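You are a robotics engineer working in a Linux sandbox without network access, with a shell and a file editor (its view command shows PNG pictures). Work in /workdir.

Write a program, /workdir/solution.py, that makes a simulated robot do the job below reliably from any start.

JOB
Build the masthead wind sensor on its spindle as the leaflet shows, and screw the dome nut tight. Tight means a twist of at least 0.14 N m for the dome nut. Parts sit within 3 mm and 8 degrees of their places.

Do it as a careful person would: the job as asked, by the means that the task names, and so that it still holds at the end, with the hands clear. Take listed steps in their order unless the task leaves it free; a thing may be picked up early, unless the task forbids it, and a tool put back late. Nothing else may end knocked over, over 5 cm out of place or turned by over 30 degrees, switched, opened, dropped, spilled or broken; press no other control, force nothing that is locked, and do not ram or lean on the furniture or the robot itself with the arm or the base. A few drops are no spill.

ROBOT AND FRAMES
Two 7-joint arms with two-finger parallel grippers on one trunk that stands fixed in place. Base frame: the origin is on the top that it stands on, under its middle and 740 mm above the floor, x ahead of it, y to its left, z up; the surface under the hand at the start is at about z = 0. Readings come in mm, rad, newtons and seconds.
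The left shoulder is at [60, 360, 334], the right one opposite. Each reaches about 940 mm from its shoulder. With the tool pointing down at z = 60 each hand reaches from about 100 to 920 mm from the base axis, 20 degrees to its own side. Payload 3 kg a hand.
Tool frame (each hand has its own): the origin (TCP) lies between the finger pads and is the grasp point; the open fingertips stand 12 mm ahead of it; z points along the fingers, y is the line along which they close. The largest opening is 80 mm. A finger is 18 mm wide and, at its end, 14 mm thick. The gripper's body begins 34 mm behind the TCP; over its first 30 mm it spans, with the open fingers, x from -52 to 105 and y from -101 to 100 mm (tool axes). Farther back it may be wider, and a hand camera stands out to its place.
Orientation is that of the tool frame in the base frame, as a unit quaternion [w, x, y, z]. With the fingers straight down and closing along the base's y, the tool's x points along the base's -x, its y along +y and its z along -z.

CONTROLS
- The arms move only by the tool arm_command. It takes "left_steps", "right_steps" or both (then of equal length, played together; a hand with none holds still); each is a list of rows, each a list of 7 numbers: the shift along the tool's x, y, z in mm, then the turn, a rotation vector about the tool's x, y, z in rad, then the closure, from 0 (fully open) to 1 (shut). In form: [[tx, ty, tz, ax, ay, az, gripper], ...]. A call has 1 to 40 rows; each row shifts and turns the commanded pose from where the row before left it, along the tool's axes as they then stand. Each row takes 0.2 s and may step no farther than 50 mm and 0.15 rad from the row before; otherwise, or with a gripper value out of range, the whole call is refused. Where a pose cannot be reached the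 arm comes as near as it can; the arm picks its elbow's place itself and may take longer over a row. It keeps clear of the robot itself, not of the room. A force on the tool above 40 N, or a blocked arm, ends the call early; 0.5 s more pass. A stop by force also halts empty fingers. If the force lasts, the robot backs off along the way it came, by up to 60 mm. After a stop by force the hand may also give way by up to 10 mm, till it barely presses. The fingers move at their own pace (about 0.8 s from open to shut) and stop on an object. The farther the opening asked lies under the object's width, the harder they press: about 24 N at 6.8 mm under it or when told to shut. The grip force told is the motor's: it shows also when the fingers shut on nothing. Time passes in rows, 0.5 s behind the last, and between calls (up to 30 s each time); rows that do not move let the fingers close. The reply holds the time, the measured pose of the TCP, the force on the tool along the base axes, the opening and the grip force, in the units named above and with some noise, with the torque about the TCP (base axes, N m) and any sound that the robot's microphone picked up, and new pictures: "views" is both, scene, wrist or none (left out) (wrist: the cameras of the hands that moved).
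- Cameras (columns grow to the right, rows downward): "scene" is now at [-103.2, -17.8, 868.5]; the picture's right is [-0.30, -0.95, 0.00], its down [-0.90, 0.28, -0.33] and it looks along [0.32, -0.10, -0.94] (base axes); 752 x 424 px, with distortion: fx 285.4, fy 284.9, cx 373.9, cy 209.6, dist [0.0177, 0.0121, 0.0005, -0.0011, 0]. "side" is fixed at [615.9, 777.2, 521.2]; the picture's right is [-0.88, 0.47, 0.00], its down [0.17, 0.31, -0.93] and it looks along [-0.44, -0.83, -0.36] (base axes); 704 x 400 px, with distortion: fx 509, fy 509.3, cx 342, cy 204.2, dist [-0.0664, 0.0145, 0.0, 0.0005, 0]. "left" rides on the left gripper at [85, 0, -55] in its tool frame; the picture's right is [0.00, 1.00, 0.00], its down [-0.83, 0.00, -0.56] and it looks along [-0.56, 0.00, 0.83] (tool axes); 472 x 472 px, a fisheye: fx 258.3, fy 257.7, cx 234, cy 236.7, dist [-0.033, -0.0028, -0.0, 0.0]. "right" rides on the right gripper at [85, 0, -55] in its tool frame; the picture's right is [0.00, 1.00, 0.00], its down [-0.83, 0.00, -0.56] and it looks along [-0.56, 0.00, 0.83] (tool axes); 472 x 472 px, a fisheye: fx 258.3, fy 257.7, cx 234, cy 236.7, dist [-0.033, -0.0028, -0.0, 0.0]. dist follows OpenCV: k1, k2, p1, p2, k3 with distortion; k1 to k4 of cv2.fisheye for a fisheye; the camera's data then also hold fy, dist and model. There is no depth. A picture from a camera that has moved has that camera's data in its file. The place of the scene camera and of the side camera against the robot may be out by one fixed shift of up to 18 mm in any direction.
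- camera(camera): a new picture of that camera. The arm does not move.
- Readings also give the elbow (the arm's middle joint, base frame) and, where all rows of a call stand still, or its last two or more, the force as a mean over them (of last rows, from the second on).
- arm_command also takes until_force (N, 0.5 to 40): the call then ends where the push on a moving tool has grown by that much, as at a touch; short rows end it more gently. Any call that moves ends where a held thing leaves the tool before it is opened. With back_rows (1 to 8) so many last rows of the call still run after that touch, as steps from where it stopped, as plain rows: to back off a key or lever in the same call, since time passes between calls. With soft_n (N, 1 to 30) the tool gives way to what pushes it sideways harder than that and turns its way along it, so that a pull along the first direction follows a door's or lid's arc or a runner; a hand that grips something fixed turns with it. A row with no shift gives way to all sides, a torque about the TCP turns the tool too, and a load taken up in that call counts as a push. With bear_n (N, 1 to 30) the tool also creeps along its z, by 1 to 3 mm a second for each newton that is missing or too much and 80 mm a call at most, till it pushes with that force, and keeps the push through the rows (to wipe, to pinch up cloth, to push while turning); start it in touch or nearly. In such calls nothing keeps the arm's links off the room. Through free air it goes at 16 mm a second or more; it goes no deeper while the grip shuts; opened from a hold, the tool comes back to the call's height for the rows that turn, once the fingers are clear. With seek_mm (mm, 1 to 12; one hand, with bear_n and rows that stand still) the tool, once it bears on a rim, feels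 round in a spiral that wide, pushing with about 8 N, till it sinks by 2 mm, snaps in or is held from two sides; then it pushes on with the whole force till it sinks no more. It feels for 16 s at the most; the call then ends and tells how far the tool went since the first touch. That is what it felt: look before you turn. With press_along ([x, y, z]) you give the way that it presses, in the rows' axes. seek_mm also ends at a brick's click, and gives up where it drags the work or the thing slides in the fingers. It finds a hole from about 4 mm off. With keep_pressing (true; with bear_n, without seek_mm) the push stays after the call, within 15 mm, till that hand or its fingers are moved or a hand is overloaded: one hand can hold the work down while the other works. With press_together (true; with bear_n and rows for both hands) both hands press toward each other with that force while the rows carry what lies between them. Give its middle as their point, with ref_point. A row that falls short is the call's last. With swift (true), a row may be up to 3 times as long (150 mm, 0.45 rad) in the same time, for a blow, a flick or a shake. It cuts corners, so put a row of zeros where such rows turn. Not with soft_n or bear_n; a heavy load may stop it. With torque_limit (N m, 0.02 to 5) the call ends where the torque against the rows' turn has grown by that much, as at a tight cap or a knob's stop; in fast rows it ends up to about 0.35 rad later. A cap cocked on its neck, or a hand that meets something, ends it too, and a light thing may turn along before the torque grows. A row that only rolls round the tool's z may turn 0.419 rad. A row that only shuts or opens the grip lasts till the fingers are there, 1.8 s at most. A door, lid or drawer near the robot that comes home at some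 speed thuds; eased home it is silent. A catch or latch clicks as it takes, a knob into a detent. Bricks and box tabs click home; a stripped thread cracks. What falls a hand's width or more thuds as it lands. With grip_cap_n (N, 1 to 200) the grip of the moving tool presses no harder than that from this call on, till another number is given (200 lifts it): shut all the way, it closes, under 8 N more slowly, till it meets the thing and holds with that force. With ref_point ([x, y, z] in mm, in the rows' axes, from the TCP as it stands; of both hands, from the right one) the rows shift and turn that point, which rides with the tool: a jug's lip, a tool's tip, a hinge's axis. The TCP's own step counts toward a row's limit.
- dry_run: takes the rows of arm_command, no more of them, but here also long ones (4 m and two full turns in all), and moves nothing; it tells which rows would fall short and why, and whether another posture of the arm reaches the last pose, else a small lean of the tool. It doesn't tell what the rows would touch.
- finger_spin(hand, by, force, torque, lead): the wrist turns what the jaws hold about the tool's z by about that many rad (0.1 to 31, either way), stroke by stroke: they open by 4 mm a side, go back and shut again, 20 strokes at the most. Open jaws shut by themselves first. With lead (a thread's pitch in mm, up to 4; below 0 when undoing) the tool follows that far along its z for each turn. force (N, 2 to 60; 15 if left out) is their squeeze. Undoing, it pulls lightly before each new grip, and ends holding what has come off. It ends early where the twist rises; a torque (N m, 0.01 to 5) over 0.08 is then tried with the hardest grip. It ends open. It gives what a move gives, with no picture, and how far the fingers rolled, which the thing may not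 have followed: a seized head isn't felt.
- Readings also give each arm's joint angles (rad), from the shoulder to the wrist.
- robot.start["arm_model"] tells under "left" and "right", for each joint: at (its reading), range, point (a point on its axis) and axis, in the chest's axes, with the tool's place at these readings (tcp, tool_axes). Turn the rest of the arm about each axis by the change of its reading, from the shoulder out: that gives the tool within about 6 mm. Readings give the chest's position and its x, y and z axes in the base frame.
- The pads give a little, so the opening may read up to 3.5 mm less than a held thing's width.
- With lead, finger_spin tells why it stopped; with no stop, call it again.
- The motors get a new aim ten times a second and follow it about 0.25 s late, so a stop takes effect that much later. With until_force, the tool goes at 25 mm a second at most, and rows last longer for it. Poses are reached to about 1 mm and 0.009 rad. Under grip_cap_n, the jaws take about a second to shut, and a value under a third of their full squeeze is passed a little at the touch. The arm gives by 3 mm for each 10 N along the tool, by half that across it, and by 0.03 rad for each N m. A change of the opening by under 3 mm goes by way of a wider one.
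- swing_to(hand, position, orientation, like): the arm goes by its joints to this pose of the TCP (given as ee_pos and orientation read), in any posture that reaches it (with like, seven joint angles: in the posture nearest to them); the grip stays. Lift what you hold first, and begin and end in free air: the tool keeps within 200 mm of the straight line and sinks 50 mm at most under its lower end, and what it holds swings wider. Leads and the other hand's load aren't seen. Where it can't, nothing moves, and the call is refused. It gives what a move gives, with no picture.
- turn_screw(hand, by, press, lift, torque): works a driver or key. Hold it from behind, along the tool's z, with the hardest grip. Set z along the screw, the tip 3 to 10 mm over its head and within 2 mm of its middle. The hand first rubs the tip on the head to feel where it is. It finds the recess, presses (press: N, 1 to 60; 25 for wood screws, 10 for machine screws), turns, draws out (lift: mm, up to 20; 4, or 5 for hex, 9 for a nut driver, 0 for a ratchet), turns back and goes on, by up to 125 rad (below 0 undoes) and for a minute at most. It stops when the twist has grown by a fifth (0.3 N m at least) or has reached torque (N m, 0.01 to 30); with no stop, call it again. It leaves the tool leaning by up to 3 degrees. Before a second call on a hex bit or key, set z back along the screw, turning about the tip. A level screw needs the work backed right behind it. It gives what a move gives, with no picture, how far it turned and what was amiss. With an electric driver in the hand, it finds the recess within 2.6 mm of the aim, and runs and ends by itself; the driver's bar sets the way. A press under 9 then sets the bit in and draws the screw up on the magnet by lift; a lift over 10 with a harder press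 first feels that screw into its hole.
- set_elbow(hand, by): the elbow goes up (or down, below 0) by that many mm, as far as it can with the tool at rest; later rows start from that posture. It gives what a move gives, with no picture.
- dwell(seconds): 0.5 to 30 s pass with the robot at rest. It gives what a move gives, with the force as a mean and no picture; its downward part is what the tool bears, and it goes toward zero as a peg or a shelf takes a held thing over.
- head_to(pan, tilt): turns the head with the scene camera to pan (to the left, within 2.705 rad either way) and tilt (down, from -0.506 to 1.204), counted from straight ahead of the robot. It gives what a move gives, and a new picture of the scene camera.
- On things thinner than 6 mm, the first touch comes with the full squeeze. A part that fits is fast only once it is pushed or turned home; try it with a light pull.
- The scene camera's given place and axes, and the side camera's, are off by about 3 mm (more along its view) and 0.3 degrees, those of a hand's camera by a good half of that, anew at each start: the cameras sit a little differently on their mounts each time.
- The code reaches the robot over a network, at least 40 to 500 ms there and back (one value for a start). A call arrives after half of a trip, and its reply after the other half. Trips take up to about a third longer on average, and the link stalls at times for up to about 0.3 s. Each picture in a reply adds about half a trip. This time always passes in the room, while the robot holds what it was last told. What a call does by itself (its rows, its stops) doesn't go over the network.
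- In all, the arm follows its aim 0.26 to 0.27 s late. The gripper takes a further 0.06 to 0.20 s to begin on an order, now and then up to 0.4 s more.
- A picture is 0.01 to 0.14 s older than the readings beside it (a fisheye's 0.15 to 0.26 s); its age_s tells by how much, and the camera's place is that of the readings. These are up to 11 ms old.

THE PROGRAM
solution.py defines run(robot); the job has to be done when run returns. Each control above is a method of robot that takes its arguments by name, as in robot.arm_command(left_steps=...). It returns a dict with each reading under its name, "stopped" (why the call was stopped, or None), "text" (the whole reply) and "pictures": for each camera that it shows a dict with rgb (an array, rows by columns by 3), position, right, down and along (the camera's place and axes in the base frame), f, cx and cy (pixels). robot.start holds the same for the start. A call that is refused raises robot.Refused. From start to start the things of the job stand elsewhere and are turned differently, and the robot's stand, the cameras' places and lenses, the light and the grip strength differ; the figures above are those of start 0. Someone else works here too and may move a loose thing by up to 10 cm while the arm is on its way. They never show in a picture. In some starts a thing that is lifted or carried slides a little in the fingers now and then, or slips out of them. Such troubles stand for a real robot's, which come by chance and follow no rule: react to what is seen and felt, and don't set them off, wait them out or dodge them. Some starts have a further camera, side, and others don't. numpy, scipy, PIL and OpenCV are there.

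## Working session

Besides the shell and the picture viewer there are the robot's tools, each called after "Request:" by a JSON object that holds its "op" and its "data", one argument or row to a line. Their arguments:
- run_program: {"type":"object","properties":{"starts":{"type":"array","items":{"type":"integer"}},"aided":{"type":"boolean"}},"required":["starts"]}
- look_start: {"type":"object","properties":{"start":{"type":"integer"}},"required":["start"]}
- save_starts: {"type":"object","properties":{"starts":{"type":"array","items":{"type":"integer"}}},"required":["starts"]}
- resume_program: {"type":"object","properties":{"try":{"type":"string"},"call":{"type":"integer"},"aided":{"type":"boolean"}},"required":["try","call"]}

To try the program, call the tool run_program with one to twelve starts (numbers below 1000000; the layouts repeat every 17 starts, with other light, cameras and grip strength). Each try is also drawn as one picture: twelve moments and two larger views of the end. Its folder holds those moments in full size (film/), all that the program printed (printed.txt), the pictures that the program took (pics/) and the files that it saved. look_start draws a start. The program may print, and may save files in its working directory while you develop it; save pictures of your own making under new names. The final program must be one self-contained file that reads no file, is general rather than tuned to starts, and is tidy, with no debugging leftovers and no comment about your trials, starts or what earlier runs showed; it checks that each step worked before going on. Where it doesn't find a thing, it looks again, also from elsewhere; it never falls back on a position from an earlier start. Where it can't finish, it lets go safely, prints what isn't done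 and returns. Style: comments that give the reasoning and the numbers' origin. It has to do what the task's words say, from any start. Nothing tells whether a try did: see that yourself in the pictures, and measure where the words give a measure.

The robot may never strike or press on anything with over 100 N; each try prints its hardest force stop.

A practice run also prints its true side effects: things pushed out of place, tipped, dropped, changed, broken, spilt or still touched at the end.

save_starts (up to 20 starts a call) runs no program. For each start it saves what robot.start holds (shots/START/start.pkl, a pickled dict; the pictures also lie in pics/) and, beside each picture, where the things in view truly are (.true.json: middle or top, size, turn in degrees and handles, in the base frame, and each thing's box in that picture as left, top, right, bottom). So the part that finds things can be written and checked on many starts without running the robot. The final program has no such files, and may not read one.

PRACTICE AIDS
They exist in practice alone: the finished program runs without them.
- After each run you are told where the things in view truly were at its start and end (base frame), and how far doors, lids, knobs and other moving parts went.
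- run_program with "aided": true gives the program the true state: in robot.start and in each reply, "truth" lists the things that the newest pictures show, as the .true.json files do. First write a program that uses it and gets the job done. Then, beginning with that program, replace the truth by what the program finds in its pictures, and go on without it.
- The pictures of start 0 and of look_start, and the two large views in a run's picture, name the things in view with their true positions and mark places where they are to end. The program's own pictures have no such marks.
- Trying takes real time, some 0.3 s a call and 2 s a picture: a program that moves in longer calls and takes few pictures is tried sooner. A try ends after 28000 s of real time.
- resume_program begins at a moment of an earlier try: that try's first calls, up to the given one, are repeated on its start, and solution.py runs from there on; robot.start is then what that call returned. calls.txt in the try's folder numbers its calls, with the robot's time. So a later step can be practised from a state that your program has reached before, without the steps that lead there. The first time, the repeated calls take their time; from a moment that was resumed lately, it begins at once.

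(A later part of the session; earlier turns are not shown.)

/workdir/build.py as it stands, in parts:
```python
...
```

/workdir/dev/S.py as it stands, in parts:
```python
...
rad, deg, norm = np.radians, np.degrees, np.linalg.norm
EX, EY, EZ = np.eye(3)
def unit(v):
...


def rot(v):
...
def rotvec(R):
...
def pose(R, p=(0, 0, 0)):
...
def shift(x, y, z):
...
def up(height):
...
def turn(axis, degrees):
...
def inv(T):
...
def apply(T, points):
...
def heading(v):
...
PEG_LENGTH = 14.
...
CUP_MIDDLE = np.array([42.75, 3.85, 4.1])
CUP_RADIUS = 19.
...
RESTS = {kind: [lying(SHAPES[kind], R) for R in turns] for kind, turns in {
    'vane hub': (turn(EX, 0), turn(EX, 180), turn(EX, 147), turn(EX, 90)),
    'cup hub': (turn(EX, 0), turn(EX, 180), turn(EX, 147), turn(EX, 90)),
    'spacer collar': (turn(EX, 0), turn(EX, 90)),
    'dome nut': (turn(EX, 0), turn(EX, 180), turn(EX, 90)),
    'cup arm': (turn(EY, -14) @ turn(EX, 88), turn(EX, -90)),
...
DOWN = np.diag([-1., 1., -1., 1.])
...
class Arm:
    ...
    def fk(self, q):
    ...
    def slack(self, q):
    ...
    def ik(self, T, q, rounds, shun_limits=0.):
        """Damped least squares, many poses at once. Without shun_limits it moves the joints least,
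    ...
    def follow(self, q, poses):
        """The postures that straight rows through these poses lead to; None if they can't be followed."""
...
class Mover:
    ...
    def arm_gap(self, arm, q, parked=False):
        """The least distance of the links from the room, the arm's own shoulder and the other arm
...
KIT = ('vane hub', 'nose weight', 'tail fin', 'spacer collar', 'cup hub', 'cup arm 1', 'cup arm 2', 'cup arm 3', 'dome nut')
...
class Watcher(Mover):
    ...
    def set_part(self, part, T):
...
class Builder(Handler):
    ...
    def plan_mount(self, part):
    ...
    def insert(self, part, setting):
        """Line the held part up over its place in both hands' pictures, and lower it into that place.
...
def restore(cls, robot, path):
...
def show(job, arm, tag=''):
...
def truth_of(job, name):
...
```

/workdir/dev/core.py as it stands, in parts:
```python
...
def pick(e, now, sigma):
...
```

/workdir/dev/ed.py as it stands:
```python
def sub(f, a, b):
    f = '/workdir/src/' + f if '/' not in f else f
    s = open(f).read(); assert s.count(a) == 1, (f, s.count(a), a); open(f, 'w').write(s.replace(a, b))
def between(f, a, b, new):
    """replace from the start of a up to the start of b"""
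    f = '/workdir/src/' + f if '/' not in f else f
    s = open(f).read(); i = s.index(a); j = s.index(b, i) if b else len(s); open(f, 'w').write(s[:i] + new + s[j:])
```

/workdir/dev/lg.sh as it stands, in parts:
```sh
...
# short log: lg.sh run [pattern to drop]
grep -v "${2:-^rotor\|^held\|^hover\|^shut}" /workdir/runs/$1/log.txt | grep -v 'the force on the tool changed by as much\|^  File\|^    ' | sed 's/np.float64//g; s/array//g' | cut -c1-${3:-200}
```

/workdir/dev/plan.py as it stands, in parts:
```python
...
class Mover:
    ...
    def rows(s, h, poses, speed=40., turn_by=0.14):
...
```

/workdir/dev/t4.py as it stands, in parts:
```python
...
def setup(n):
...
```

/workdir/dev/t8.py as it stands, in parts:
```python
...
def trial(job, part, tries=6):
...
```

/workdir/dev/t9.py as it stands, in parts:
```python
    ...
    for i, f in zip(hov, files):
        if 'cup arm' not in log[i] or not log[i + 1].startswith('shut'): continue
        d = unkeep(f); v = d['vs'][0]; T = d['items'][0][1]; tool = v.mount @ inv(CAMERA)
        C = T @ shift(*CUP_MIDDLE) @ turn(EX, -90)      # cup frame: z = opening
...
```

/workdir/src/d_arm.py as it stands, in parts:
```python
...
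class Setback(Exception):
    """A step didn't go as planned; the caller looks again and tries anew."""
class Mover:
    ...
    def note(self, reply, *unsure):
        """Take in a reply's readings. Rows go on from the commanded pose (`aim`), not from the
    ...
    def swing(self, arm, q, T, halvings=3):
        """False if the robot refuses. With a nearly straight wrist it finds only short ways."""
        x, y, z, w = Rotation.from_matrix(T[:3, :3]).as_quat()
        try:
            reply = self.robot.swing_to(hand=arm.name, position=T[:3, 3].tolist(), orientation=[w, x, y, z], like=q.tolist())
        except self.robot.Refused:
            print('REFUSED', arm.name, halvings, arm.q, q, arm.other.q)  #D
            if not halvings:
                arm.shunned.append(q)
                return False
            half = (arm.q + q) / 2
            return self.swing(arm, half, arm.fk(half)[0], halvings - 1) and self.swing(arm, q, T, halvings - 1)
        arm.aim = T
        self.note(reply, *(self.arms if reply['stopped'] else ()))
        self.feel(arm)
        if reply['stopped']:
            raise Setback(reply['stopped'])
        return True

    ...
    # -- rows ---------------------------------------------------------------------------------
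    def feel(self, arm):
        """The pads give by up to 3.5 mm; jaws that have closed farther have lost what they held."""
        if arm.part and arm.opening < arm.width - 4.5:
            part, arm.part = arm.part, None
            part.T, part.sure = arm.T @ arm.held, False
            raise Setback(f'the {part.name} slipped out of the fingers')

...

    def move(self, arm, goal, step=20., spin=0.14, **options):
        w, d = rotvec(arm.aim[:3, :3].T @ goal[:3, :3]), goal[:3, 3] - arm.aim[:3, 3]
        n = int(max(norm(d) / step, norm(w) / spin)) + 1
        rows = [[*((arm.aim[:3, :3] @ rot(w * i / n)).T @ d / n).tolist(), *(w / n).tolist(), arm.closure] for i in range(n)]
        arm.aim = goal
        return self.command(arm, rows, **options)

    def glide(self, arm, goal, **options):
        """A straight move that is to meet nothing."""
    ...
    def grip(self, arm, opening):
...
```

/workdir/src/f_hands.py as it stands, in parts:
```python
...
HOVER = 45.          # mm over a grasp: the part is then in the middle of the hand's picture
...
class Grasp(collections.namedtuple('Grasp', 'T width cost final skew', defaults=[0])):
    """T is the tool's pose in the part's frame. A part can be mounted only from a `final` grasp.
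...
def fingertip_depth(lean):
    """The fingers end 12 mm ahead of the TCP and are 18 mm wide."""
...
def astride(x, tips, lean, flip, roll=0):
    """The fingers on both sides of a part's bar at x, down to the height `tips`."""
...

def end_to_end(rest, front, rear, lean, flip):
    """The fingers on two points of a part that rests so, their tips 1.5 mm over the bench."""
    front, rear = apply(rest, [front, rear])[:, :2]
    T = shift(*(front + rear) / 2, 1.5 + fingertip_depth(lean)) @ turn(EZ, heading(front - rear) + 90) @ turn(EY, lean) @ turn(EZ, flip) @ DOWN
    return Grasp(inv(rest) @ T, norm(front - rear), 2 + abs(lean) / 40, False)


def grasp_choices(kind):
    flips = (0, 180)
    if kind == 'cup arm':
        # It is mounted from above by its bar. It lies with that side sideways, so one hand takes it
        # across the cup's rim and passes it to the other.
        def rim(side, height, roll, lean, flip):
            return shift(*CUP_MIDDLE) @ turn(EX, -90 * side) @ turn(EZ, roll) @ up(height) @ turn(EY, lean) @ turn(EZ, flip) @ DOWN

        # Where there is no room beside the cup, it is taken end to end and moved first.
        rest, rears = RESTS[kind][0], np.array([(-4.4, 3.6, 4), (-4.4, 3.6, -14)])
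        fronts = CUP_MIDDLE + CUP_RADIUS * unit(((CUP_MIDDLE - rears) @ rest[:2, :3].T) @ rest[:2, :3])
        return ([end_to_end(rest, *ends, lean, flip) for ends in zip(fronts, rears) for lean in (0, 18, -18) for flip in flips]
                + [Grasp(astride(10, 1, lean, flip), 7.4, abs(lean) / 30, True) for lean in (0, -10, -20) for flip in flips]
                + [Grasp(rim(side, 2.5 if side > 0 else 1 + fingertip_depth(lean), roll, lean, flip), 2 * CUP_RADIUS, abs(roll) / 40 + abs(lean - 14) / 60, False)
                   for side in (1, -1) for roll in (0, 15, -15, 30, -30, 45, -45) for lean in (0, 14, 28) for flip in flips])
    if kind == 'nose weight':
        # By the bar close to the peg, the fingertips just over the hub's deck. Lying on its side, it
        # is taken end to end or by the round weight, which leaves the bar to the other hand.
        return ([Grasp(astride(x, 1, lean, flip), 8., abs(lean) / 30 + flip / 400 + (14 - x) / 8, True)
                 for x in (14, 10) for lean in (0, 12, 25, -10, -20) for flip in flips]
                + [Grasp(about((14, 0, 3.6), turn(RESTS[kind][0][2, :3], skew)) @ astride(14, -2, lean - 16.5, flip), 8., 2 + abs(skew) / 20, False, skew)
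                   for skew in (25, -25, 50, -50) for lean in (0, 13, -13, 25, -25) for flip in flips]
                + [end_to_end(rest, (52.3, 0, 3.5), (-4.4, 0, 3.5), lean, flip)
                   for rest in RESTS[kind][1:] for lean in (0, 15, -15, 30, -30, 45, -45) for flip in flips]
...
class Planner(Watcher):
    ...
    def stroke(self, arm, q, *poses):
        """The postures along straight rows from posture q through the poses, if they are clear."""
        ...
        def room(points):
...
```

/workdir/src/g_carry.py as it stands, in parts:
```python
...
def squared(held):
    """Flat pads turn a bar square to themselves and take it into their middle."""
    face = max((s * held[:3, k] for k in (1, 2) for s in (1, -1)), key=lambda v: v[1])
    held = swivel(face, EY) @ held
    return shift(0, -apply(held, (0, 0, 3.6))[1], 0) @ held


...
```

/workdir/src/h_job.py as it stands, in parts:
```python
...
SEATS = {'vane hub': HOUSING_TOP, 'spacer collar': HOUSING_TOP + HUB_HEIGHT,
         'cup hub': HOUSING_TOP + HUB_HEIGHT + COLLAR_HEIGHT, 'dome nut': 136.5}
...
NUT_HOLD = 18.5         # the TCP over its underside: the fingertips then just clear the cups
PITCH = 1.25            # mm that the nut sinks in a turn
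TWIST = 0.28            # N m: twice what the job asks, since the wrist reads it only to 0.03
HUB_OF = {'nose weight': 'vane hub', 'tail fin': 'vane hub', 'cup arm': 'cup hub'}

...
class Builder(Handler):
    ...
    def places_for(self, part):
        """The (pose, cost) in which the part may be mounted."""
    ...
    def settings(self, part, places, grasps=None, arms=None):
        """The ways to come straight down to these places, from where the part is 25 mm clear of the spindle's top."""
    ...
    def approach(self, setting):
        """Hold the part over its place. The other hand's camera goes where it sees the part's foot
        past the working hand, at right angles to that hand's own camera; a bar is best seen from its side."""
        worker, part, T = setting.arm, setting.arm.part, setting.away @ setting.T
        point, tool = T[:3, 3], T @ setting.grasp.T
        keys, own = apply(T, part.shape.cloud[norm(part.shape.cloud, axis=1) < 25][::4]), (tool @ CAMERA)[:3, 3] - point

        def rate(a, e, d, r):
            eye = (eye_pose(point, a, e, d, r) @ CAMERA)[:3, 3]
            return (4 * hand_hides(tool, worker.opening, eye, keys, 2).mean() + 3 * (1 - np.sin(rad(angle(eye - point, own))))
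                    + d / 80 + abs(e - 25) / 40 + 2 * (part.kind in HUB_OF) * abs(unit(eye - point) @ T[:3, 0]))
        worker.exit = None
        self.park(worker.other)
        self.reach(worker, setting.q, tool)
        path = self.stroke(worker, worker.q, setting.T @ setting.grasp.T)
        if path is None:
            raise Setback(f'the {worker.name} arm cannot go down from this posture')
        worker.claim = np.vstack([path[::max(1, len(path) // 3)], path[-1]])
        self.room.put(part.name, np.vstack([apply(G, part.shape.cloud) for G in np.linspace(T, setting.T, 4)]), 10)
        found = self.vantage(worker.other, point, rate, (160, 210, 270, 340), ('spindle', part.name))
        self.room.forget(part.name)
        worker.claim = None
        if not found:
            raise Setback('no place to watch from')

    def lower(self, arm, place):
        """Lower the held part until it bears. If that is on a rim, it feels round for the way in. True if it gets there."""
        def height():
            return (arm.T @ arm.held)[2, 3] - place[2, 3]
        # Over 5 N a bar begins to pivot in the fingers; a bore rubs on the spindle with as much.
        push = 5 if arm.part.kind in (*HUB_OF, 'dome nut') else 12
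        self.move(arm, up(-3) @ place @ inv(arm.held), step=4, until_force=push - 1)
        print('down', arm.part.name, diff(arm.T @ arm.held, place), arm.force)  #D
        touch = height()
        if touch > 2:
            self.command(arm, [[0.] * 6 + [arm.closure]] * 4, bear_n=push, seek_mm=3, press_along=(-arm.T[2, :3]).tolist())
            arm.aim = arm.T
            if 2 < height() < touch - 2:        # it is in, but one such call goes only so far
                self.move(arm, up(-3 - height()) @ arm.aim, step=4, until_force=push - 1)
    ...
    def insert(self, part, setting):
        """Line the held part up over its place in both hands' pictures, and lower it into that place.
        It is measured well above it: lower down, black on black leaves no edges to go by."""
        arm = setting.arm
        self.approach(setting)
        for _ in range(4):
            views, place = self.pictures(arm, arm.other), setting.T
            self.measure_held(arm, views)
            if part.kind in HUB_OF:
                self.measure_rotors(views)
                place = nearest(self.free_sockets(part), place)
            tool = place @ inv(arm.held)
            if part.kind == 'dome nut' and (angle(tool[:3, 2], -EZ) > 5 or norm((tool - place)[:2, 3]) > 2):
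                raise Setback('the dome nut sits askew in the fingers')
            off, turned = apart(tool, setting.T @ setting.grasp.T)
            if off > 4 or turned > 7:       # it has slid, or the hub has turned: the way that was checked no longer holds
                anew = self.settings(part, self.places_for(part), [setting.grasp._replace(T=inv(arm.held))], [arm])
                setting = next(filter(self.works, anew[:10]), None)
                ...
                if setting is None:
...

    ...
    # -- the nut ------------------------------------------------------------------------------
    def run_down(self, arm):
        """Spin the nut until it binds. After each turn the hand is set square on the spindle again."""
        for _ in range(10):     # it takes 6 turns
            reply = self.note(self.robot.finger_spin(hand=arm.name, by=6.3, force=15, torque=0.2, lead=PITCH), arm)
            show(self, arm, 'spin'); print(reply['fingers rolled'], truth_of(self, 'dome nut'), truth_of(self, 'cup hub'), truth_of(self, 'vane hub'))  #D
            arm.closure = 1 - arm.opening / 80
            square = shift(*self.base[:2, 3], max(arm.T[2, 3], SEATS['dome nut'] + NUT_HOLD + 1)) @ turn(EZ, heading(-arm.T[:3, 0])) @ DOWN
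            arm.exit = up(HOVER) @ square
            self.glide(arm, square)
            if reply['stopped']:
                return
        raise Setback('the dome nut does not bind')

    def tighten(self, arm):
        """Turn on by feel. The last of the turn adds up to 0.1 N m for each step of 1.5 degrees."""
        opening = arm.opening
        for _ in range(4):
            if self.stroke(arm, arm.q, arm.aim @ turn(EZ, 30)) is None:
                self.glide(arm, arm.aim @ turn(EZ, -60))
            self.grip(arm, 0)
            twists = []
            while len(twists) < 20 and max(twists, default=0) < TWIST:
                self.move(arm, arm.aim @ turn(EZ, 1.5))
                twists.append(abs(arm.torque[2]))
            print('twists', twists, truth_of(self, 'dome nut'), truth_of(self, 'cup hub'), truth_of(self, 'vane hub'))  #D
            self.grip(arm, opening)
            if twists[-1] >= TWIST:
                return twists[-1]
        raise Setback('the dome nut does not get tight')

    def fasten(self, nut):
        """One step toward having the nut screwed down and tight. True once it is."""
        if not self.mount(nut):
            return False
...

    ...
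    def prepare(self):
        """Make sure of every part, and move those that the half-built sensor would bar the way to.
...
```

```bash
cd /workdir; sed -n 140,165p runs/030_start55/log.txt | sed 's/np.float64//g' | cut -c1-300; for r in 030_start65 030_start66 030_start51; do grep -A6 "^down dome" runs/$r/log.txt | cut -c1-200; done; cat runs/030_start55/printed.txt | tail -30 | cut -c1-400
```

```text
rotor cup hub d=[ 0.15 -0.39 -0.18] r=[-0.1 -0.1  0.4] 179.1 0.62
placed cup arm 3 d=[ 0.32 -0.67 -1.7 ] r=[-2.7  1.5  2. ] 0.73
placed cup arm 1 d=[0.16 0.37 0.08] r=[-1.5 -3.4  1.4] 0.75
placed cup arm 2 d=[-0.23 -0.26 -0.94] r=[2.3 2.  1.8] 0.69
== checkpoint cuparm3 at call 635 clock 1450.3
plan dome nut right 0.2 right 0.1
hover dome nut right d=[-0.99 -0.08  0.23] r=[-0.1  0.5  0.1] 0.66
shut right dome nut 34.8 36.4 0
held dome nut 2 d=[-0.35 -0.19  0.05] r=[-0.4  0.4 -0.3] 0.64
   [657] arm_command stopped: stopped in row 8 (right hand): the force on the tool changed by as much as was asked; the commanded pose now lies on the row's line, as far along as the tool got
down dome nut d=[-0.23 -0.6  -0.51] r=[-0.2  0.   0.1] [-0.2 -0.1 -0.5]
== checkpoint nut_on at call 657 clock 1496.9
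   [660] finger_spin stopped: the force on the tool passed its limit at 40 N (the readings are from after the stop); the commanded pose is now the measured one
[660] spin right t 1508.0 [270.4  29.9 162.4] F [ 0.   1.  -0.7] Tq [-0.03, -0.02, -0.03] open 35.0 15.9 the force on the tool passed its limit at 40 N (the readings are from after the stop); the commanded pose is now the measured one
3.264 [{'centre': [270.0, 30.0, 154.0], 'yaw': 109.0, 'tilt': 0}] [{'centre': [270.0, 30.0, 122.0], 'yaw': -180.0, 'tilt': 0}] [{'centre': [270.0, 30.0, 77.0], 'yaw': 93.0, 'tilt': 0}]
twists [(0.05), (0.02), (0.05), (0.02), (0.0), (0.0), (0.01), (0.07), (0.02), (0.01), (0.01), (0.09), (0.06), (0.03), (0.06), (0.01), (0.01), (0.02), (0.05), (0.0)] [{'centre': [270.0, 30.0, 154.0], 'yaw': 79.0, 'tilt': 0}] [{'centre': [270.0, 30.0, 122.0], 'yaw': -180.0, 'tilt': 0}] [{'centre': [27
twists [(0.01), (0.04), (0.01), (0.01), (0.04), (0.02), (0.01), (0.02), (0.02), (0.01), (0.02), (0.02), (0.04), (0.01), (0.01), (0.01), (0.05), (0.04), (0.01), (0.07)] [{'centre': [270.0, 30.0, 154.0], 'yaw': 48.0, 'tilt': 0}] [{'centre': [270.0, 30.0, 122.0], 'yaw': -180.0, 'tilt': 0}] [{'centre': 
twists [(0.02), (0.02), (0.02), (0.0), (0.01), (0.04), (0.03), (0.01), (0.0), (0.04), (0.03), (0.02), (0.01), (0.02), (0.02), (0.0), (0.03), (0.03), (0.01), (0.02)] [{'centre': [270.0, 30.0, 154.0], 'yaw': 19.0, 'tilt': 0}] [{'centre': [270.0, 30.0, 122.0], 'yaw': -180.0, 'tilt': 0}] [{'centre': [27
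twists [(0.01), (0.02), (0.03), (0.0), (0.01), (0.02), (0.01), (0.01), (0.03), (0.01), (0.01), (0.05), (0.02), (0.01), (0.02), (0.03), (0.01), (0.01), (0.01), (0.01)] [{'centre': [270.0, 30.0, 154.0], 'yaw': 28.0, 'tilt': 0}] [{'centre': [270.0, 30.0, 122.0], 'yaw': -180.0, 'tilt': 0}] [{'centre': [
Setback: the dome nut does not get tight.
rotor vane hub d=[-0.07  0.23  0.68] r=[-0.1  0.2  0.1] 93.6 0.74
rotor cup hub d=[0.05 0.41 0.42] r=[ 0.3 -0.5  0.2] 179.3 0.7
placed dome nut d=[-0.05 -0.2   6.97] r=[-0.1  0.1 -0.5] 0.71
hover dome nut right d=[-0.12 -0.01  0.48] r=[-0.   0.2  0.9] 0.75
shut right dome nut 34.8 36.4 0
== checkpoint nut_on at call 771 clock 1641.4
down dome nut d=[ 0.12  0.27 -0.32] r=[-0.2  0.  -0. ] [1.2 0.5 0.9]
== checkpoint nut_on at call 488 clock 1145.2
[490] spin right t 1177.7 [269.9 130.  161.8] F [0.4 0.  0.1] Tq [0.03, -0.01, -0.02] open 54.3 0.0 
6.301 [{'centre': [270.0, 130.0, 153.0], 'yaw': -55.0, 'tilt': 0}] [{'centre': [270.0, 130.0, 122.0], 'yaw': 57.0, 'tilt': 0}] [{'centre': [270.0, 130.0, 77.0], 'yaw': 72.0, 'tilt': 0}]
[492] spin right t 1209.5 [269.9 130.  160.8] F [ 0.  -0.6  0.4] Tq [0.01, 0.02, 0.01] open 54.0 0.0 
6.301 [{'centre': [270.0, 130.0, 152.0], 'yaw': -55.0, 'tilt': 0}] [{'centre': [270.0, 130.0, 122.0], 'yaw': 57.0, 'tilt': 0}] [{'centre': [270.0, 130.0, 77.0], 'yaw': 72.0, 'tilt': 0}]
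[494] spin right t 1241.2 [269.8 130.  159.6] F [-0.3  1.  -0.1] Tq [0.0, -0.02, 0.02] open 54.0 0.0 
down dome nut d=[ 0.13  0.33 -0.51] r=[0.1 0.2 0.2] [ 0.1 -0.2  1.3]
== checkpoint nut_on at call 407 clock 862.6
[410] spin left t 887.5 [319.7  79.7 162. ] F [-0.9  0.5 -0.3] Tq [-0.01, 0.0, 0.03] open 53.6 0.1 
6.301 [{'centre': [320.0, 80.0, 153.0], 'yaw': -178.0, 'tilt': 0}] [{'centre': [320.0, 80.0, 122.0], 'yaw': -177.0, 'tilt': 0}] [{'centre': [320.0, 80.0, 77.0], 'yaw': 90.0, 'tilt': 0}]
[412] spin left t 919.7 [319.9  79.9 160.4] F [ 0.2 -0.2 -0.4] Tq [0.0, 0.01, 0.0] open 52.8 0.0 
6.301 [{'centre': [320.0, 80.0, 152.0], 'yaw': -180.0, 'tilt': 0}] [{'centre': [320.0, 80.0, 122.0], 'yaw': -177.0, 'tilt': 0}] [{'centre': [320.0, 80.0, 77.0], 'yaw': 90.0, 'tilt': 0}]
[414] spin left t 952.2 [319.7  80.  159.2] F [0.4 0.6 0.3] Tq [-0.01, 0.0, -0.01] open 53.8 0.0 
down dome nut d=[-0.25  0.01 -0.32] r=[ 0.1  0.1 -0.2] [-0.2  0.6  1. ]
== checkpoint nut_on at call 387 clock 833.6
[389] spin left t 865.6 [219.7 -20.2 161.9] F [-0.4  0.2 -0.6] Tq [0.01, -0.03, -0.02] open 53.9 0.0 
6.301 [{'centre': [220.0, -20.0, 153.0], 'yaw': -32.0, 'tilt': 0}] [{'centre': [220.0, -20.0, 122.0], 'yaw': -60.0, 'tilt': 0}] [{'centre': [220.0, -20.0, 77.0], 'yaw': 92.0, 'tilt': 0}]
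[391] spin left t 897.0 [219.7 -20.2 160.7] F [-0.6 -0.1 -0.1] Tq [0.0, -0.04, 0.0] open 53.6 0.2 
6.301 [{'centre': [220.0, -20.0, 152.0], 'yaw': -32.0, 'tilt': 0}] [{'centre': [220.0, -20.0, 122.0], 'yaw': -60.0, 'tilt': 0}] [{'centre': [220.0, -20.0, 77.0], 'yaw': 92.0, 'tilt': 0}]
[393] spin left t 928.4 [220.  -20.  159.1] F [ 0.4  0.1 -0.2] Tq [0.02, 0.02, -0.01] open 53.7 0.0 
calls 808 clock 1870.5 loose [] twist 0.42 ns/030_start55
```

```bash
cd /workdir; grep -n -B8 -A10 "cannot go down" runs/030_*/log.txt | sed 's/np.float64//g; s/runs.030_//' | cut -c1-230; ls runs/030_start66 runs/030_start51 | head -80
```

```text
start66/log.txt-9-held vane hub 2 d=[-0.07 -0.31 -0.2 ] r=[-0.1  0.7  0.4] 0.74
start66/log.txt-10-   [92] arm_command stopped: stopped in row 29 (left hand): the force on the tool changed by as much as was asked; the commanded pose now lies on the row's line, as far along as the tool got
start66/log.txt-11-down vane hub d=[-0.05 -0.18  1.99] r=[-0.1 -0.1  0.1] [-0.5 -0.1  0.9]
start66/log.txt-12-placed vane hub d=[-0.08 -0.58  0.14] r=[-0.4  1.5 -1.8] 0.73
start66/log.txt-13-== checkpoint vanehub at call 97 clock 234.3
start66/log.txt-14-plan nose weight left 1.0 left 0.6
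start66/log.txt-15-hover nose weight left d=[ 0.63 -0.74  0.15] r=[ 1.3  0.5 -0.4] 0.81
start66/log.txt-16-shut left nose weight 7.0 8.0 0
start66/log.txt:17:Setback: the left arm cannot go down from this posture.
start66/log.txt-18-   [112] arm_command stopped: stopped in row 11 (left hand): the force on the tool changed by as much as was asked; the commanded pose now lies on the row's line, as far along as the tool got
start66/log.txt-19-plan nose weight left 0.4 left 1.1
start66/log.txt-20-hover nose weight left d=[-0.38 -0.53  0.16] r=[0.2 0.6 0.5] 0.81
start66/log.txt-21-shut left nose weight 7.1 8.0 0
start66/log.txt-22-held nose weight 2 d=[-0.33 -0.    1.4 ] r=[-0.   2.3 -0. ] 0.69
start66/log.txt-23-rotor vane hub d=[ 0.57  0.53 -0.11] r=[ 0.5 -1.5  0.7] 89.0 0.74
start66/log.txt-24-   [144] arm_command stopped: stopped in row 27 (left hand): the force on the tool changed by as much as was asked; the commanded pose now lies on the row's line, as far along as the tool got
start66/log.txt-25-down nose weight d=[-0.09  0.46  0.37] r=[-0.3 -0.   0. ] [ 0.4 -0.7  0. ]
start66/log.txt-26-rotor vane hub d=[-0.39  0.19 -0.1 ] r=[ 0.  -0.   1.1] 90.1 0.7
start66/log.txt-27-placed nose weight d=[ 0.3   1.05 -0.63] r=[ 2.4  0.  -1.7] 0.79
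runs/030_start51:
calls.txt
ck_cuparm1.pkl
ck_cuparm2.pkl
ck_cuparm3.pkl
ck_cuphub.pkl
ck_end.pkl
ck_noseweight.pkl
ck_nut_on.pkl
ck_prepared.pkl
ck_spacercollar.pkl
ck_survey.pkl
ck_tailfin.pkl
ck_tight.pkl
ck_vanehub.pkl
cuparm1.png
cuparm2.png
cuparm3.png
cuphub.png
film
film.png
last.png
log.txt
noseweight.png
pics
printed.txt
solution.py
spacercollar.png
tailfin.png
v0046_search.pkl
v0090_hover.pkl
v0102_held.pkl
v0109_placed.pkl
v0119_hover.pkl
v0132_held.pkl
v0139_placed.pkl
v0149_hover.pkl
v0162_held.pkl
v0170_held.pkl
v0178_placed.pkl
v0191_hover.pkl
v0202_held.pkl
v0209_placed.pkl
v0217_hover.pkl
v0228_held.pkl
v0235_placed.pkl
v0242_hover.pkl
v0256_held.pkl
v0269_held.pkl
v0276_placed.pkl
v0281_hover.pkl
v0293_held.pkl
v0308_held.pkl
v0315_placed.pkl
v0325_hover.pkl
v0341_held.pkl
v0357_held.pkl
v0365_placed.pkl
v0376_hover.pkl
v0385_held.pkl
v0416_placed.pkl
v0424_hover.pkl
vanehub.png

runs/030_start66:
calls.txt
ck_cuparm1.pkl
ck_cuparm2.pkl
ck_cuparm3.pkl
ck_cuphub.pkl
ck_end.pkl
ck_noseweight.pkl
ck_nut_on.pkl
ck_prepared.pkl
ck_spacercollar.pkl
ck_survey.pkl
ck_tailfin.pkl
ck_tight.pkl
ck_vanehub.pkl
cuparm1.png
```

```bash
cd /workdir/dev; cat > t10.py <<'E'
import sys; sys.path.insert(0,'/workdir/dev')
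from S import *
job = restore(Builder, None, '/workdir/runs/030_start66/ck_vanehub.pkl')
part = job.parts['nose weight']; plan = job.plan_mount(part); s = plan.setting
print(plan.pick.cost, s.cost, s.q, s.arm.slack(s.q))
job.set_part(part, None)
path = s.arm.follow(s.q, [s.T @ s.grasp.T]); print(job.arm_gap(s.arm, path, True).round(1), s.arm.slack(path).round(2))
rng = np.random.default_rng(0)
for k in range(10):
    (q,), miss = s.arm.ik(s.away @ s.T @ s.grasp.T, s.q + rng.normal(0, 0.04, 7), 10)
    path = s.arm.follow(q, [s.T @ s.grasp.T]); print(None if path is None else (job.arm_gap(s.arm, path, True).min().round(1), s.arm.slack(path).min().round(2)))
E
python3 t10.py
```

```text
1.0374639958207674 0.6285118719278612 [-0.25 -0.33  1.18  2.56  0.25  0.9  -0.89] 0.47923244038209445
[169.1 165.  161.2 157.7 154.5 152.9 154.6 157.   78.3  68. ] [0.48 0.47 0.46 0.45 0.45 0.44 0.44 0.44 0.44 0.45]
(np.float64(68.0), np.float64(0.44))
(np.float64(68.0), np.float64(0.44))
(np.float64(68.0), np.float64(0.44))
(np.float64(68.0), np.float64(0.44))
(np.float64(68.0), np.float64(0.44))
(np.float64(68.0), np.float64(0.44))
(np.float64(68.0), np.float64(0.44))
(np.float64(68.0), np.float64(0.45))
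(np.float64(68.0), np.float64(0.45))
(np.float64(68.0), np.float64(0.44))
```

```bash
cd /workdir; sed -n 95,116p runs/030_start66/calls.txt; cat > solution.py <<'E'
def run(robot):
    s = robot.start
    for k in ('left_ee_pos', 'left_orientation', 'left_joint angles', 'right_ee_pos', 'right_joint angles', 'text'):
        print(k, s.get(k))
E
```

```text
95 234.3 s dwell
96 234.4 s camera
97 234.5 s camera
98 241.3 s swing_to
99 243.3 s swing_to
100 244.5 s arm_command
101 245.8 s swing_to
102 247.3 s swing_to
103 248.4 s dwell
104 248.4 s camera
105 249.5 s arm_command
106 251.9 s arm_command
107 253.2 s arm_command
108 254.4 s arm_command
109 255.8 s swing_to
110 258.0 s swing_to
111 261.2 s swing_to
112 264.1 s arm_command
113 265.1 s arm_command
114 266.3 s arm_command
115 268.3 s swing_to
116 269.4 s dwell
```

Request:
{"op": "resume_program", "data": {
  "try": "030_start66",
  "call": 110,
  "aided": true
}}

```text
start 66: the program ran to its end; ended at 261 s after 0 calls; force stops 0; side effects: wind nose is still touched; picture: runs/031_start66/film.png
truly, at the start (base frame, mm): vane hub middle [206.0, 216.0, 15.0], turned 62.0 degrees; spacer collar middle [196.0, 386.0, 8.0], turned -169.0 degrees; cup hub middle [452.0, -120.0, 15.0], turned 106.0 degrees; tail fin middle [318.0, 372.0, 34.0], turned 0.0 degrees; nose weight middle [328.0, 210.0, 7.0], turned -1.0 degrees; cup arm middle [385.0, -141.0, 7.0], turned 149.0 degrees; cup arm middle [305.0, -309.0, 7.0], turned 95.0 degrees; cup arm middle [343.0, -83.0, 7.0], turned -91.0 degrees; dome nut middle [268.0, -32.0, 11.0], turned 135.0 degrees; leaflet middle [621.0, 32.0, 133.0], turned -93.0 degrees
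truly, at the end (base frame, mm): vane hub middle [320.0, 80.0, 77.0], turned 88.0 degrees; spacer collar middle [196.0, 386.0, 8.0], turned -169.0 degrees; cup hub middle [452.0, -120.0, 15.0], turned 106.0 degrees; tail fin middle [318.0, 372.0, 34.0], turned 0.0 degrees; nose weight middle [320.0, 42.0, 185.0], turned -92.0 degrees; cup arm middle [385.0, -141.0, 7.0], turned 149.0 degrees; cup arm middle [305.0, -309.0, 7.0], turned 95.0 degrees; cup arm middle [343.0, -83.0, 7.0], turned -91.0 degrees; dome nut middle [268.0, -32.0, 11.0], turned 135.0 degrees; leaflet middle [621.0, 32.0, 133.0], turned -93.0 degrees
left_ee_pos [320.2, 49.5, 202.6]
left_orientation [-0.078, 0.714, 0.693, 0.064]
left_joint angles [-0.236, -0.321, 1.162, 2.559, 0.232, 0.899, -0.88]
right_ee_pos [431.5, -643.2, 349.5]
right_joint angles [-0.663, -0.248, 0.012, 2.295, 0.0, 1.105, -0.002]
text clock: 261.2
left_ee_pos: [320.2, 49.5, 202.6]
left_orientation: [-0.078, 0.714, 0.693, 0.064]
left_force: [-0.6, 0.2, 0.2]
left_torque: [0.01, 0.01, 0.05]
left_opening: 6.8
left_grip_force: 42.3
left_joint angles: [-0.236, -0.321, 1.162, 2.559, 0.232, 0.899, -0.88]
left_elbow: [9.7, 268.6, 646.3]
right_ee_pos: [431.5, -643.2, 349.5]
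right_orientation: [-0.006, 0.32, 0.947, 0.0]
right_force: [-0.2, 0.0, -0.1]
right_torque: [-0.02, 0.04, -0.01]
right_opening: 79.8
right_grip_force: 0.1
right_joint angles: [-0.663, -0.248, 0.012, 2.295, 0.0, 1.105, -0.002]
right_elbow: [62.4, -359.6, 661.8]
chest position: [0.1, -0.0, 334.0]
chest axes: [[1.0, -0.0001, 0.0], [0.0001, 1.0, 0.0], [0.0, 0.0, 1.0]]
```

```bash
cd /workdir/dev; cat >> t10.py <<'E'
q = np.array([-0.236, -0.321, 1.162, 2.559, 0.232, 0.899, -0.88]); arm = s.arm
print(arm.fk(q)[0].round(2)); print((s.away @ s.T @ s.grasp.T).round(2)); print((s.T @ s.grasp.T).round(2))
path = arm.follow(q, [s.T @ s.grasp.T]); print(path is None or job.arm_gap(arm, path, True).round(1))
for k in range(200):
    qq = q + rng.normal(0, 0.004, 7)
    path = arm.follow(qq, [s.T @ s.grasp.T])
    if path is None or job.arm_gap(arm, path, True).min() < 0: print(k, 'fail', path is None)
E
python3 t10.py | tail -16; sed -n 1,14p ../runs/030_start66/log.txt | cut -c1-200
```

```text
167 fail True
168 fail True
170 fail True
171 fail True
172 fail True
173 fail True
179 fail True
181 fail True
182 fail True
183 fail True
187 fail True
191 fail True
194 fail True
195 fail True
197 fail True
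199 fail True
search vane hub [206. 214.] 1.27; nose weight [329. 208.] 1.09; tail fin [319. 370.] 1.38; spacer collar [197. 384.] 1.44; cup hub [ 451. -120.] 1.23; cup arm 1 [ 303. -309.] 1.12; cup arm 2 [ 383. -1
cal right 4 0.85 [320.1   80.01] [-0.17  0.8   0.45] [-0.08  0.   -0.07]
cal left 4 0.84 [320.05  79.86] [ 0.93 -1.51  0.6 ] [-0.01  0.25 -0.07]
== checkpoint survey at call 73 clock 139.3
== checkpoint prepared at call 73 clock 139.3
plan vane hub left 0.9 left 1.2
hover vane hub left d=[ 0.59 -0.82  0.29] r=[-0.2 -0.6 -0. ] 0.76
shut left vane hub 41.7 43.0 0
held vane hub 2 d=[-0.07 -0.31 -0.2 ] r=[-0.1  0.7  0.4] 0.74
   [92] arm_command stopped: stopped in row 29 (left hand): the force on the tool changed by as much as was asked; the commanded pose now lies on the row's line, as far along as the tool got
down vane hub d=[-0.05 -0.18  1.99] r=[-0.1 -0.1  0.1] [-0.5 -0.1  0.9]
placed vane hub d=[-0.08 -0.58  0.14] r=[-0.4  1.5 -1.8] 0.73
== checkpoint vanehub at call 97 clock 234.3
plan nose weight left 1.0 left 0.6
```

```bash
cd /workdir/dev; cat >> t10.py <<'E'
print('----')
T = arm.fk(q)[0]; goal = s.T @ s.grasp.T
w, d = rotvec(T[:3, :3].T @ goal[:3, :3]), goal[:3, 3] - T[:3, 3]
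n = int(max(norm(d) / 12, norm(w) / 0.07)) + 1; qq = q
for a in np.arange(1, n + 1) / n:
    G = pose(T[:3, :3] @ rot(w * a), T[:3, 3] + a * d)
    print([float(arm.ik(G, qq, r)[1][0].round(5)) for r in range(7)], end=' ')
    (qq,), miss = arm.ik(G, qq, 4); print(qq, arm.slack(qq))
print(arm.lo, arm.hi)
E
python3 t10.py | sed -n '/----/,$p'
```

```text
----
[0.03886, 0.0031, 4e-05, 4e-05, 4e-05, 4e-05, 4e-05] [-0.27 -0.28  1.2   2.57  0.2   0.86 -0.85] 0.46821875262046975
[0.03888, 0.0041, 8e-05, 8e-05, 8e-05, 8e-05, 8e-05] [-0.32 -0.24  1.25  2.58  0.17  0.82 -0.82] 0.4596191646588328
[0.03891, 0.00571, 0.00017, 1e-05, 1e-05, 1e-05, 1e-05] [-0.38 -0.19  1.31  2.58  0.11  0.78 -0.78] 0.45224091765332997
[0.03886, 0.00882, 0.00061, 4e-05, 4e-05, 4e-05, 4e-05] [-0.47 -0.13  1.4   2.59  0.03  0.74 -0.71] 0.44635785009967544
[0.03889, 0.01843, 0.00868, 0.00517, 0.0023, 0.00043, 9e-05] [-0.75 -0.06  1.66  2.6  -0.07  0.71 -0.63] 0.44096317630190374
[0.03931, 0.03815, 0.00193, 5e-05, 5e-05, 5e-05, 5e-05] [-0.89 -0.16  1.83  2.6   0.08  0.68 -0.74] 0.4411563568090502
[0.03882, 0.00917, 0.00011, 0.0, 0.0, 0.0, 0.0] [-0.98 -0.22  1.93  2.59  0.17  0.65 -0.8 ] 0.44203804989927153
[0.03886, 0.00576, 4e-05, 4e-05, 4e-05, 4e-05, 4e-05] [-1.05 -0.26  2.01  2.59  0.24  0.63 -0.85] 0.4448536653007795
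[0.03883, 0.00432, 2e-05, 2e-05, 2e-05, 2e-05, 2e-05] [-1.1  -0.31  2.08  2.59  0.3   0.6  -0.89] 0.4492804566309876
[-2.86 -1.73 -2.86  0.1  -2.86 -0.58 -3.65] [2.86 1.73 2.86 3.04 2.86 3.12 2.08]
```

```bash
cd /workdir/dev; cat > e31.py <<'E'
from ed import *
between('f_hands.py', "        # Where there is no room beside the cup, it is taken end to end", "    if kind == 'nose weight':", '''        # Where there is no room beside the cup, it is taken end to end and moved first; on its
        # bowl the fingers find no hold, so upside down it is taken by the peg. The rim feels like an
        # octagon, with flats 22.5 degrees off the bar; held there, it also leaves the other hand most room.
        rest, rears = RESTS[kind][0], np.array([(-4.4, 3.6, 4), (-4.4, 3.6, -14)])
        fronts = CUP_MIDDLE + CUP_RADIUS * unit(((CUP_MIDDLE - rears) @ rest[:2, :3].T) @ rest[:2, :3])
        return ([end_to_end(rest, *ends, lean, flip, 2 + k) for k, ends in enumerate(zip(fronts, rears)) for lean in (0, 18, -18) for flip in flips]
                + by_the_peg(RESTS[kind][1])
                + [Grasp(astride(10, 1, lean, flip), 7.4, abs(lean) / 30, True) for lean in (0, -10, -20) for flip in flips]
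                + [Grasp(rim(side, 2.5 if side > 0 else 1 + fingertip_depth(lean), roll, lean, flip), 36.5, cost + abs(lean - 18) / 40 + 4 * (side < 0), False)
                   for side in (1, -1) for roll, cost in ((22.5, 0), (0, 0.3), (45, 0.7), (-22.5, 0.7), (-45, 1.2)) for lean in (0, 14, 28) for flip in flips])
''')
between('f_hands.py', "def end_to_end(", "def grasp_choices", '''def end_to_end(rest, front, rear, lean, flip, cost=2.):
    """The fingers on two points of a part that rests so, their tips 1.5 mm over the bench."""
    front, rear = apply(rest, [front, rear])[:, :2]
    T = shift(*(front + rear) / 2, 1.5 + fingertip_depth(lean)) @ turn(EZ, heading(front - rear) + 90) @ turn(EY, lean) @ turn(EZ, flip) @ DOWN
    return Grasp(inv(rest) @ T, norm(front - rear), cost + abs(lean) / 40, False)


def by_the_peg(rest):
    """The fingers on the tip of a peg that lies flat on the bench, which leaves the bar to the other hand."""
    return [end_to_end(rest, (4.4, 0, -PEG_LENGTH), (-4.4, 0, -PEG_LENGTH), lean, flip, 0.5) for lean in (0, 12, -12) for flip in (0, 180)]


''')
sub('g_carry.py', "for k in (1, 2) for s in (1, -1))", "for k in range(3) for s in (1, -1))")
between('d_arm.py', "    def feel(self, arm):", "    def move(self", '''    def feel(self, arm, stopped=None):
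        """The pads give by up to 3.5 mm. Jaws that have closed farther have lost their hold; once
        they are given time to shut, they tell whether the part is gone or only sits askew."""
        if arm.part and (arm.opening < arm.width - 4.5 or 'left the tool' in (stopped or '')):
            self.note(self.robot.arm_command(**{arm.name + '_steps': [[0.] * 6 + [1.]] * 5}, views='none'))
            part, arm.width = arm.part, arm.opening
            print('slip', part.name, arm.opening, stopped)  #D
            if arm.opening < 1:
                arm.part, part.T, part.sure = None, arm.T @ arm.held, False
            raise Setback(f'the {part.name} slipped in the fingers')

    def command(self, arm, rows, **options):
        """True if the rows ran to their end."""
        for first in range(0, len(rows), 40):
            reply = self.robot.arm_command(**{arm.name + '_steps': rows[first:first + 40]}, views='none', **options)
            self.note(reply, *([arm] if reply['stopped'] else []))
            self.feel(arm, reply['stopped'])
            if reply['stopped']:
                return False
        return True

''')
sub('d_arm.py', "        self.feel(arm)\n        if reply['stopped']:\n            raise", "        self.feel(arm, reply['stopped'])\n        if reply['stopped']:\n            raise")
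# insert: replan
sub('h_job.py', '''past the working hand, at right angles to that hand's own camera; a bar is best seen from its side."""''',
 '''past the working hand, at right angles to that hand's own camera; a bar is best seen from its side.
        False if the arm has come into a posture from which it can't go straight down."""''')
sub('h_job.py', '''            raise Setback(f'the {worker.name} arm cannot go down from this posture')
''', '''            worker.shunned.append(setting.q)
            return False
''')
sub('h_job.py', '''            raise Setback('no place to watch from')
''', '''            raise Setback('no place to watch from')
        return True

    def replan(self, arm):
        """Approach by another way, which suits the part as it now sits in the fingers."""
        for _ in range(3):
            ways = self.settings(arm.part, self.places_for(arm.part), [Grasp(inv(arm.held), arm.width, 0., True)], [arm])
            setting = next(filter(self.works, ways[:10]), None)
            print('replanned', setting is not None)  #D
            if setting is None:
                break
            if self.approach(setting):
                return setting
        raise Setback(f'the {arm.part.name} cannot be mounted as it is held now')
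''')
sub('h_job.py', '''        self.approach(setting)
        for _ in range(4):''', '''        if not self.approach(setting):
            setting = self.replan(arm)
        for _ in range(4):''')
between('h_job.py', "                anew = self.settings(part", "                continue\n            arm.exit = setting.away", "                setting = self.replan(arm)\n")
between('h_job.py', "    def run_down(", "    def fasten(", '''    def run_down(self, arm):
        """Spin the nut until it binds. After each turn the hand is set square on the spindle again."""
        for _ in range(10):     # it takes 6 turns
            reply = self.note(self.robot.finger_spin(hand=arm.name, by=6.3, force=15, torque=0.2, lead=PITCH), arm)
            show(self, arm, 'spin'); print(reply['fingers rolled'], truth_of(self, 'dome nut'), truth_of(self, 'cup hub'), truth_of(self, 'vane hub'))  #D
            arm.closure = 1 - max(arm.opening, NUT_OPENING) / 80
            square = shift(*self.base[:2, 3], max(arm.T[2, 3], SEATS['dome nut'] + NUT_HOLD + 1)) @ turn(EZ, heading(-arm.T[:3, 0])) @ DOWN
            arm.exit = up(HOVER) @ square
            self.glide(arm, square)
            if 'twist' in (reply['stopped'] or ''):
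                return
        raise Setback('the dome nut does not bind')

    def tighten(self, arm):
        """Turn on by feel, with the hardest grip, and return the twist that was reached. It stays near
        0.2 N m for some degrees and then climbs steeply, unless the fingers are too weak and slip."""
        for _ in range(3):
            if self.stroke(arm, arm.q, arm.aim @ turn(EZ, 30)) is None:
                self.glide(arm, arm.aim @ turn(EZ, -60))
            self.grip(arm, 0)
            twists = []
            while len(twists) < 20 and max(twists, default=0) < TWIST:
                self.move(arm, arm.aim @ turn(EZ, 1.5))
                twists.append(abs(arm.torque[2]))
            print('twists', np.round(twists, 2), truth_of(self, 'dome nut'), truth_of(self, 'cup hub'), truth_of(self, 'vane hub'))  #D
            self.grip(arm, NUT_OPENING)
            if twists[-1] >= TWIST:
                return twists[-1]
        if np.mean(twists[-10:]) < ENOUGH:
            raise Setback('the dome nut does not get tight')
        return np.mean(twists[-10:])

''')
sub('h_job.py', "TWIST = 0.28            # N m: twice what the job asks, since the wrist reads it only to 0.03\n",
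 "NUT_OPENING = 46.       # 5 mm beside the nut; opened much wider, the fingers would brush the cups\n"
 "TWIST = 0.33            # N m in one reading, which has a noise of 0.03: well beyond the job's 0.14\n"
 "ENOUGH = 0.17           # N m as the mean of ten readings, whose noise is 0.01\n")
E
python3 e31.py; cd ..; python3 build.py; cat dev/t4.py; cat dev/t9.py | head -30
```

```text
import sys; sys.path.insert(0, '/workdir/dev')
from fake import *
class R:
    def __init__(s, st): s.start = st
def setup(n):
    st = load_start(n); job = Builder(R(st)); truth_survey(job, st['truth'])
    base, fix, things = pickle.load(open('/workdir/dev/fix.pkl', 'rb'))[n]
    job.room.things.update(things); job.room.merged = {}; job.fixtures = list(zip([LEAFLET] + RACKS[::-1], fix))
    if n == 4: job.set_part(job.parts['nose weight'], unkeep('/workdir/runs/021_start38/insp_noseweight.pkl')['T'])
    for a in job.arms: a.q = REST.copy(); a.T = a.aim = a.fk(REST)[0]
    return job
def why(job, part, grasps=None, place=None, rise=HOVER, top=8):
    place = part.T if place is None else place
    rows = []
    for g in grasps or grasps_of(part.kind):
        T = place @ g.T
        if T[2, 2] > -0.5: continue
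        gaps = {}
        for name in job.room.things:
            if name == part.name: continue
            others = tuple(k for k in job.room.things if k != name)
            gaps[name] = min(job.room.hand_gap(up(h) @ T, g.opening, others, 8.)[0] for h in (0, rise / 2, rise))
        w = min(gaps, key=gaps.get); rows.append((gaps[w], w, T, g))
    rows.sort(key=lambda r: -r[0])
    print(part.name, len(rows), collections.Counter((r[1] if r[0] <= -2 else 'free') for r in rows))
    for gp, w, T, g in rows[:top]:
        s = f'  gap {gp:.1f} {w} z={T[:3,2].round(2)} x={T[:3,0].round(2)} final={g.final} w={g.width:.0f} skew={g.skew}'
        if gp > -2:
            for arm in job.arms:
                G = up(rise) @ T; seeds = np.vstack([arm.q, SEEDS])
                q, miss = arm.ik(np.repeat(G[None], len(seeds), 0), seeds, 28, 0.4); ok = miss < 2e-3
                if not ok.any(): s += f'\n      {arm.name}: no ik'; continue
                q = q[ok]; sl = arm.slack(q); ag = job.arm_gap(arm, q, True); k = np.argmax(np.minimum(sl * 25, ag))
                s += f'\n      {arm.name}: q={q[k]} slack {sl[k]:.2f} armgap {ag[k]:.0f} stroke {job.stroke(arm, q[k], T) is not None} follow {arm.follow(q[k], [T]) is not None} ' + ' '.join(f'{a}={b}' for a, b in terms(job, arm, q[k]).items() if a == 'pair' or b < 12)
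        print(s)
def terms(job, arm, q):
    C, r, n = arm.balls(q), arm.radius, arm.link_balls
    O = arm.other.balls(REST)[0]; D = norm(C[0][:, None] - O, axis=-1) - r[:, None] - arm.other.radius
    return dict(room_up=job.room.ball_gap(C[:, 2:8], r[2:8] + 6, (arm.name + ' foot',))[0].round(), room_low=job.room.ball_gap(C[:, 8:n], r[8:n] + 3)[0].round(),
                own=((norm(C[:, 12:, None] - C[:, None, :4], axis=-1) - r[12:, None] - r[:4]).min() - 10).round(), other=(D.min() - 15).round(), pair=tuple(map(int, np.unravel_index(D.argmin(), D.shape))))
if __name__ == '__main__':
    job = setup(int(sys.argv[1]))
    for n in sys.argv[2:]: why(job, job.parts[n])
import sys; sys.path.insert(0, '/workdir/dev')
from S import *
import glob, re
# all rim grasps of the logs: grasp in the cup's frame vs. width
ims = []
for run in sys.argv[1:]:
    log = open(f'/workdir/runs/{run}/log.txt').read().splitlines()
    hov = [i for i, l in enumerate(log) if l.startswith('hover')]
    files = sorted(glob.glob(f'/workdir/runs/{run}/v*_hover.pkl'))
    for i, f in zip(hov, files):
        if 'cup arm' not in log[i] or not log[i + 1].startswith('shut'): continue
        d = unkeep(f); v = d['vs'][0]; T = d['items'][0][1]; tool = v.mount @ inv(CAMERA)
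        C = T @ shift(*CUP_MIDDLE) @ turn(EX, -90)      # cup frame: z = opening
        R = C[:3, :3].T @ tool[:3, :3]
        nxt = [l for l in log[i + 2:i + 5] if l.startswith('held') or 'slipped' in l or 'not close' in l][:1]
        print(run[4:], f[-15:-10], 'open z', C[2, 2].round(2), 'mid h', C[2, 3].round(1), 'y', R[:, 1].round(2), 'z', R[:, 2].round(2), 'world y_z', tool[2, 1].round(2), log[i + 1].split()[-3], re.sub(r'held cup arm \d \d', '', nxt[0])[:60] if nxt else '')
```

```bash
cd /workdir/dev; python3 - <<'E'
from ed import *
sub('h_job.py', '''            if 'twist' in (reply['stopped'] or ''):
                return
        raise Setback('the dome nut does not bind')
''', '''            if reply['stopped'] and 'force' not in reply['stopped']:       # a jolt says nothing of the thread
                break
''')
E
cd ..; python3 build.py; cd dev; cat > t11.py <<'E'
"""offline: whole job on the 17 layouts"""
from t8 import *
for n in map(int, sys.argv[1:]):
    job = setup(n); job.__class__ = Dry; job.robot.Refused = Setback; job.story = []; job.target = None; t0 = time.process_time()
    job.robot.last = None
    job.prepare(); print(f'L{n}', 'prep', job.story, job.headings['vane hub'])
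    for name in KIT:
        ok, story = trial(job, job.parts[name])
        if not ok or 'cup arm' in name or '|' in story: print('  ', 'ok  ' if ok else 'FAIL', name, story, flush=True)
E
(python3 t11.py 0 1 2 3 4 5 6 7 8 > /tmp/a.txt 2>&1 &  python3 t11.py 9 10 11 12 13 14 15 16 > /tmp/b.txt 2>&1; wait); cat /tmp/a.txt /tmp/b.txt | cut -c1-200
```

```text
Still running in the background as job /tmp/bash_jobs.1000/58dd5e43909a (pid 7984).
```

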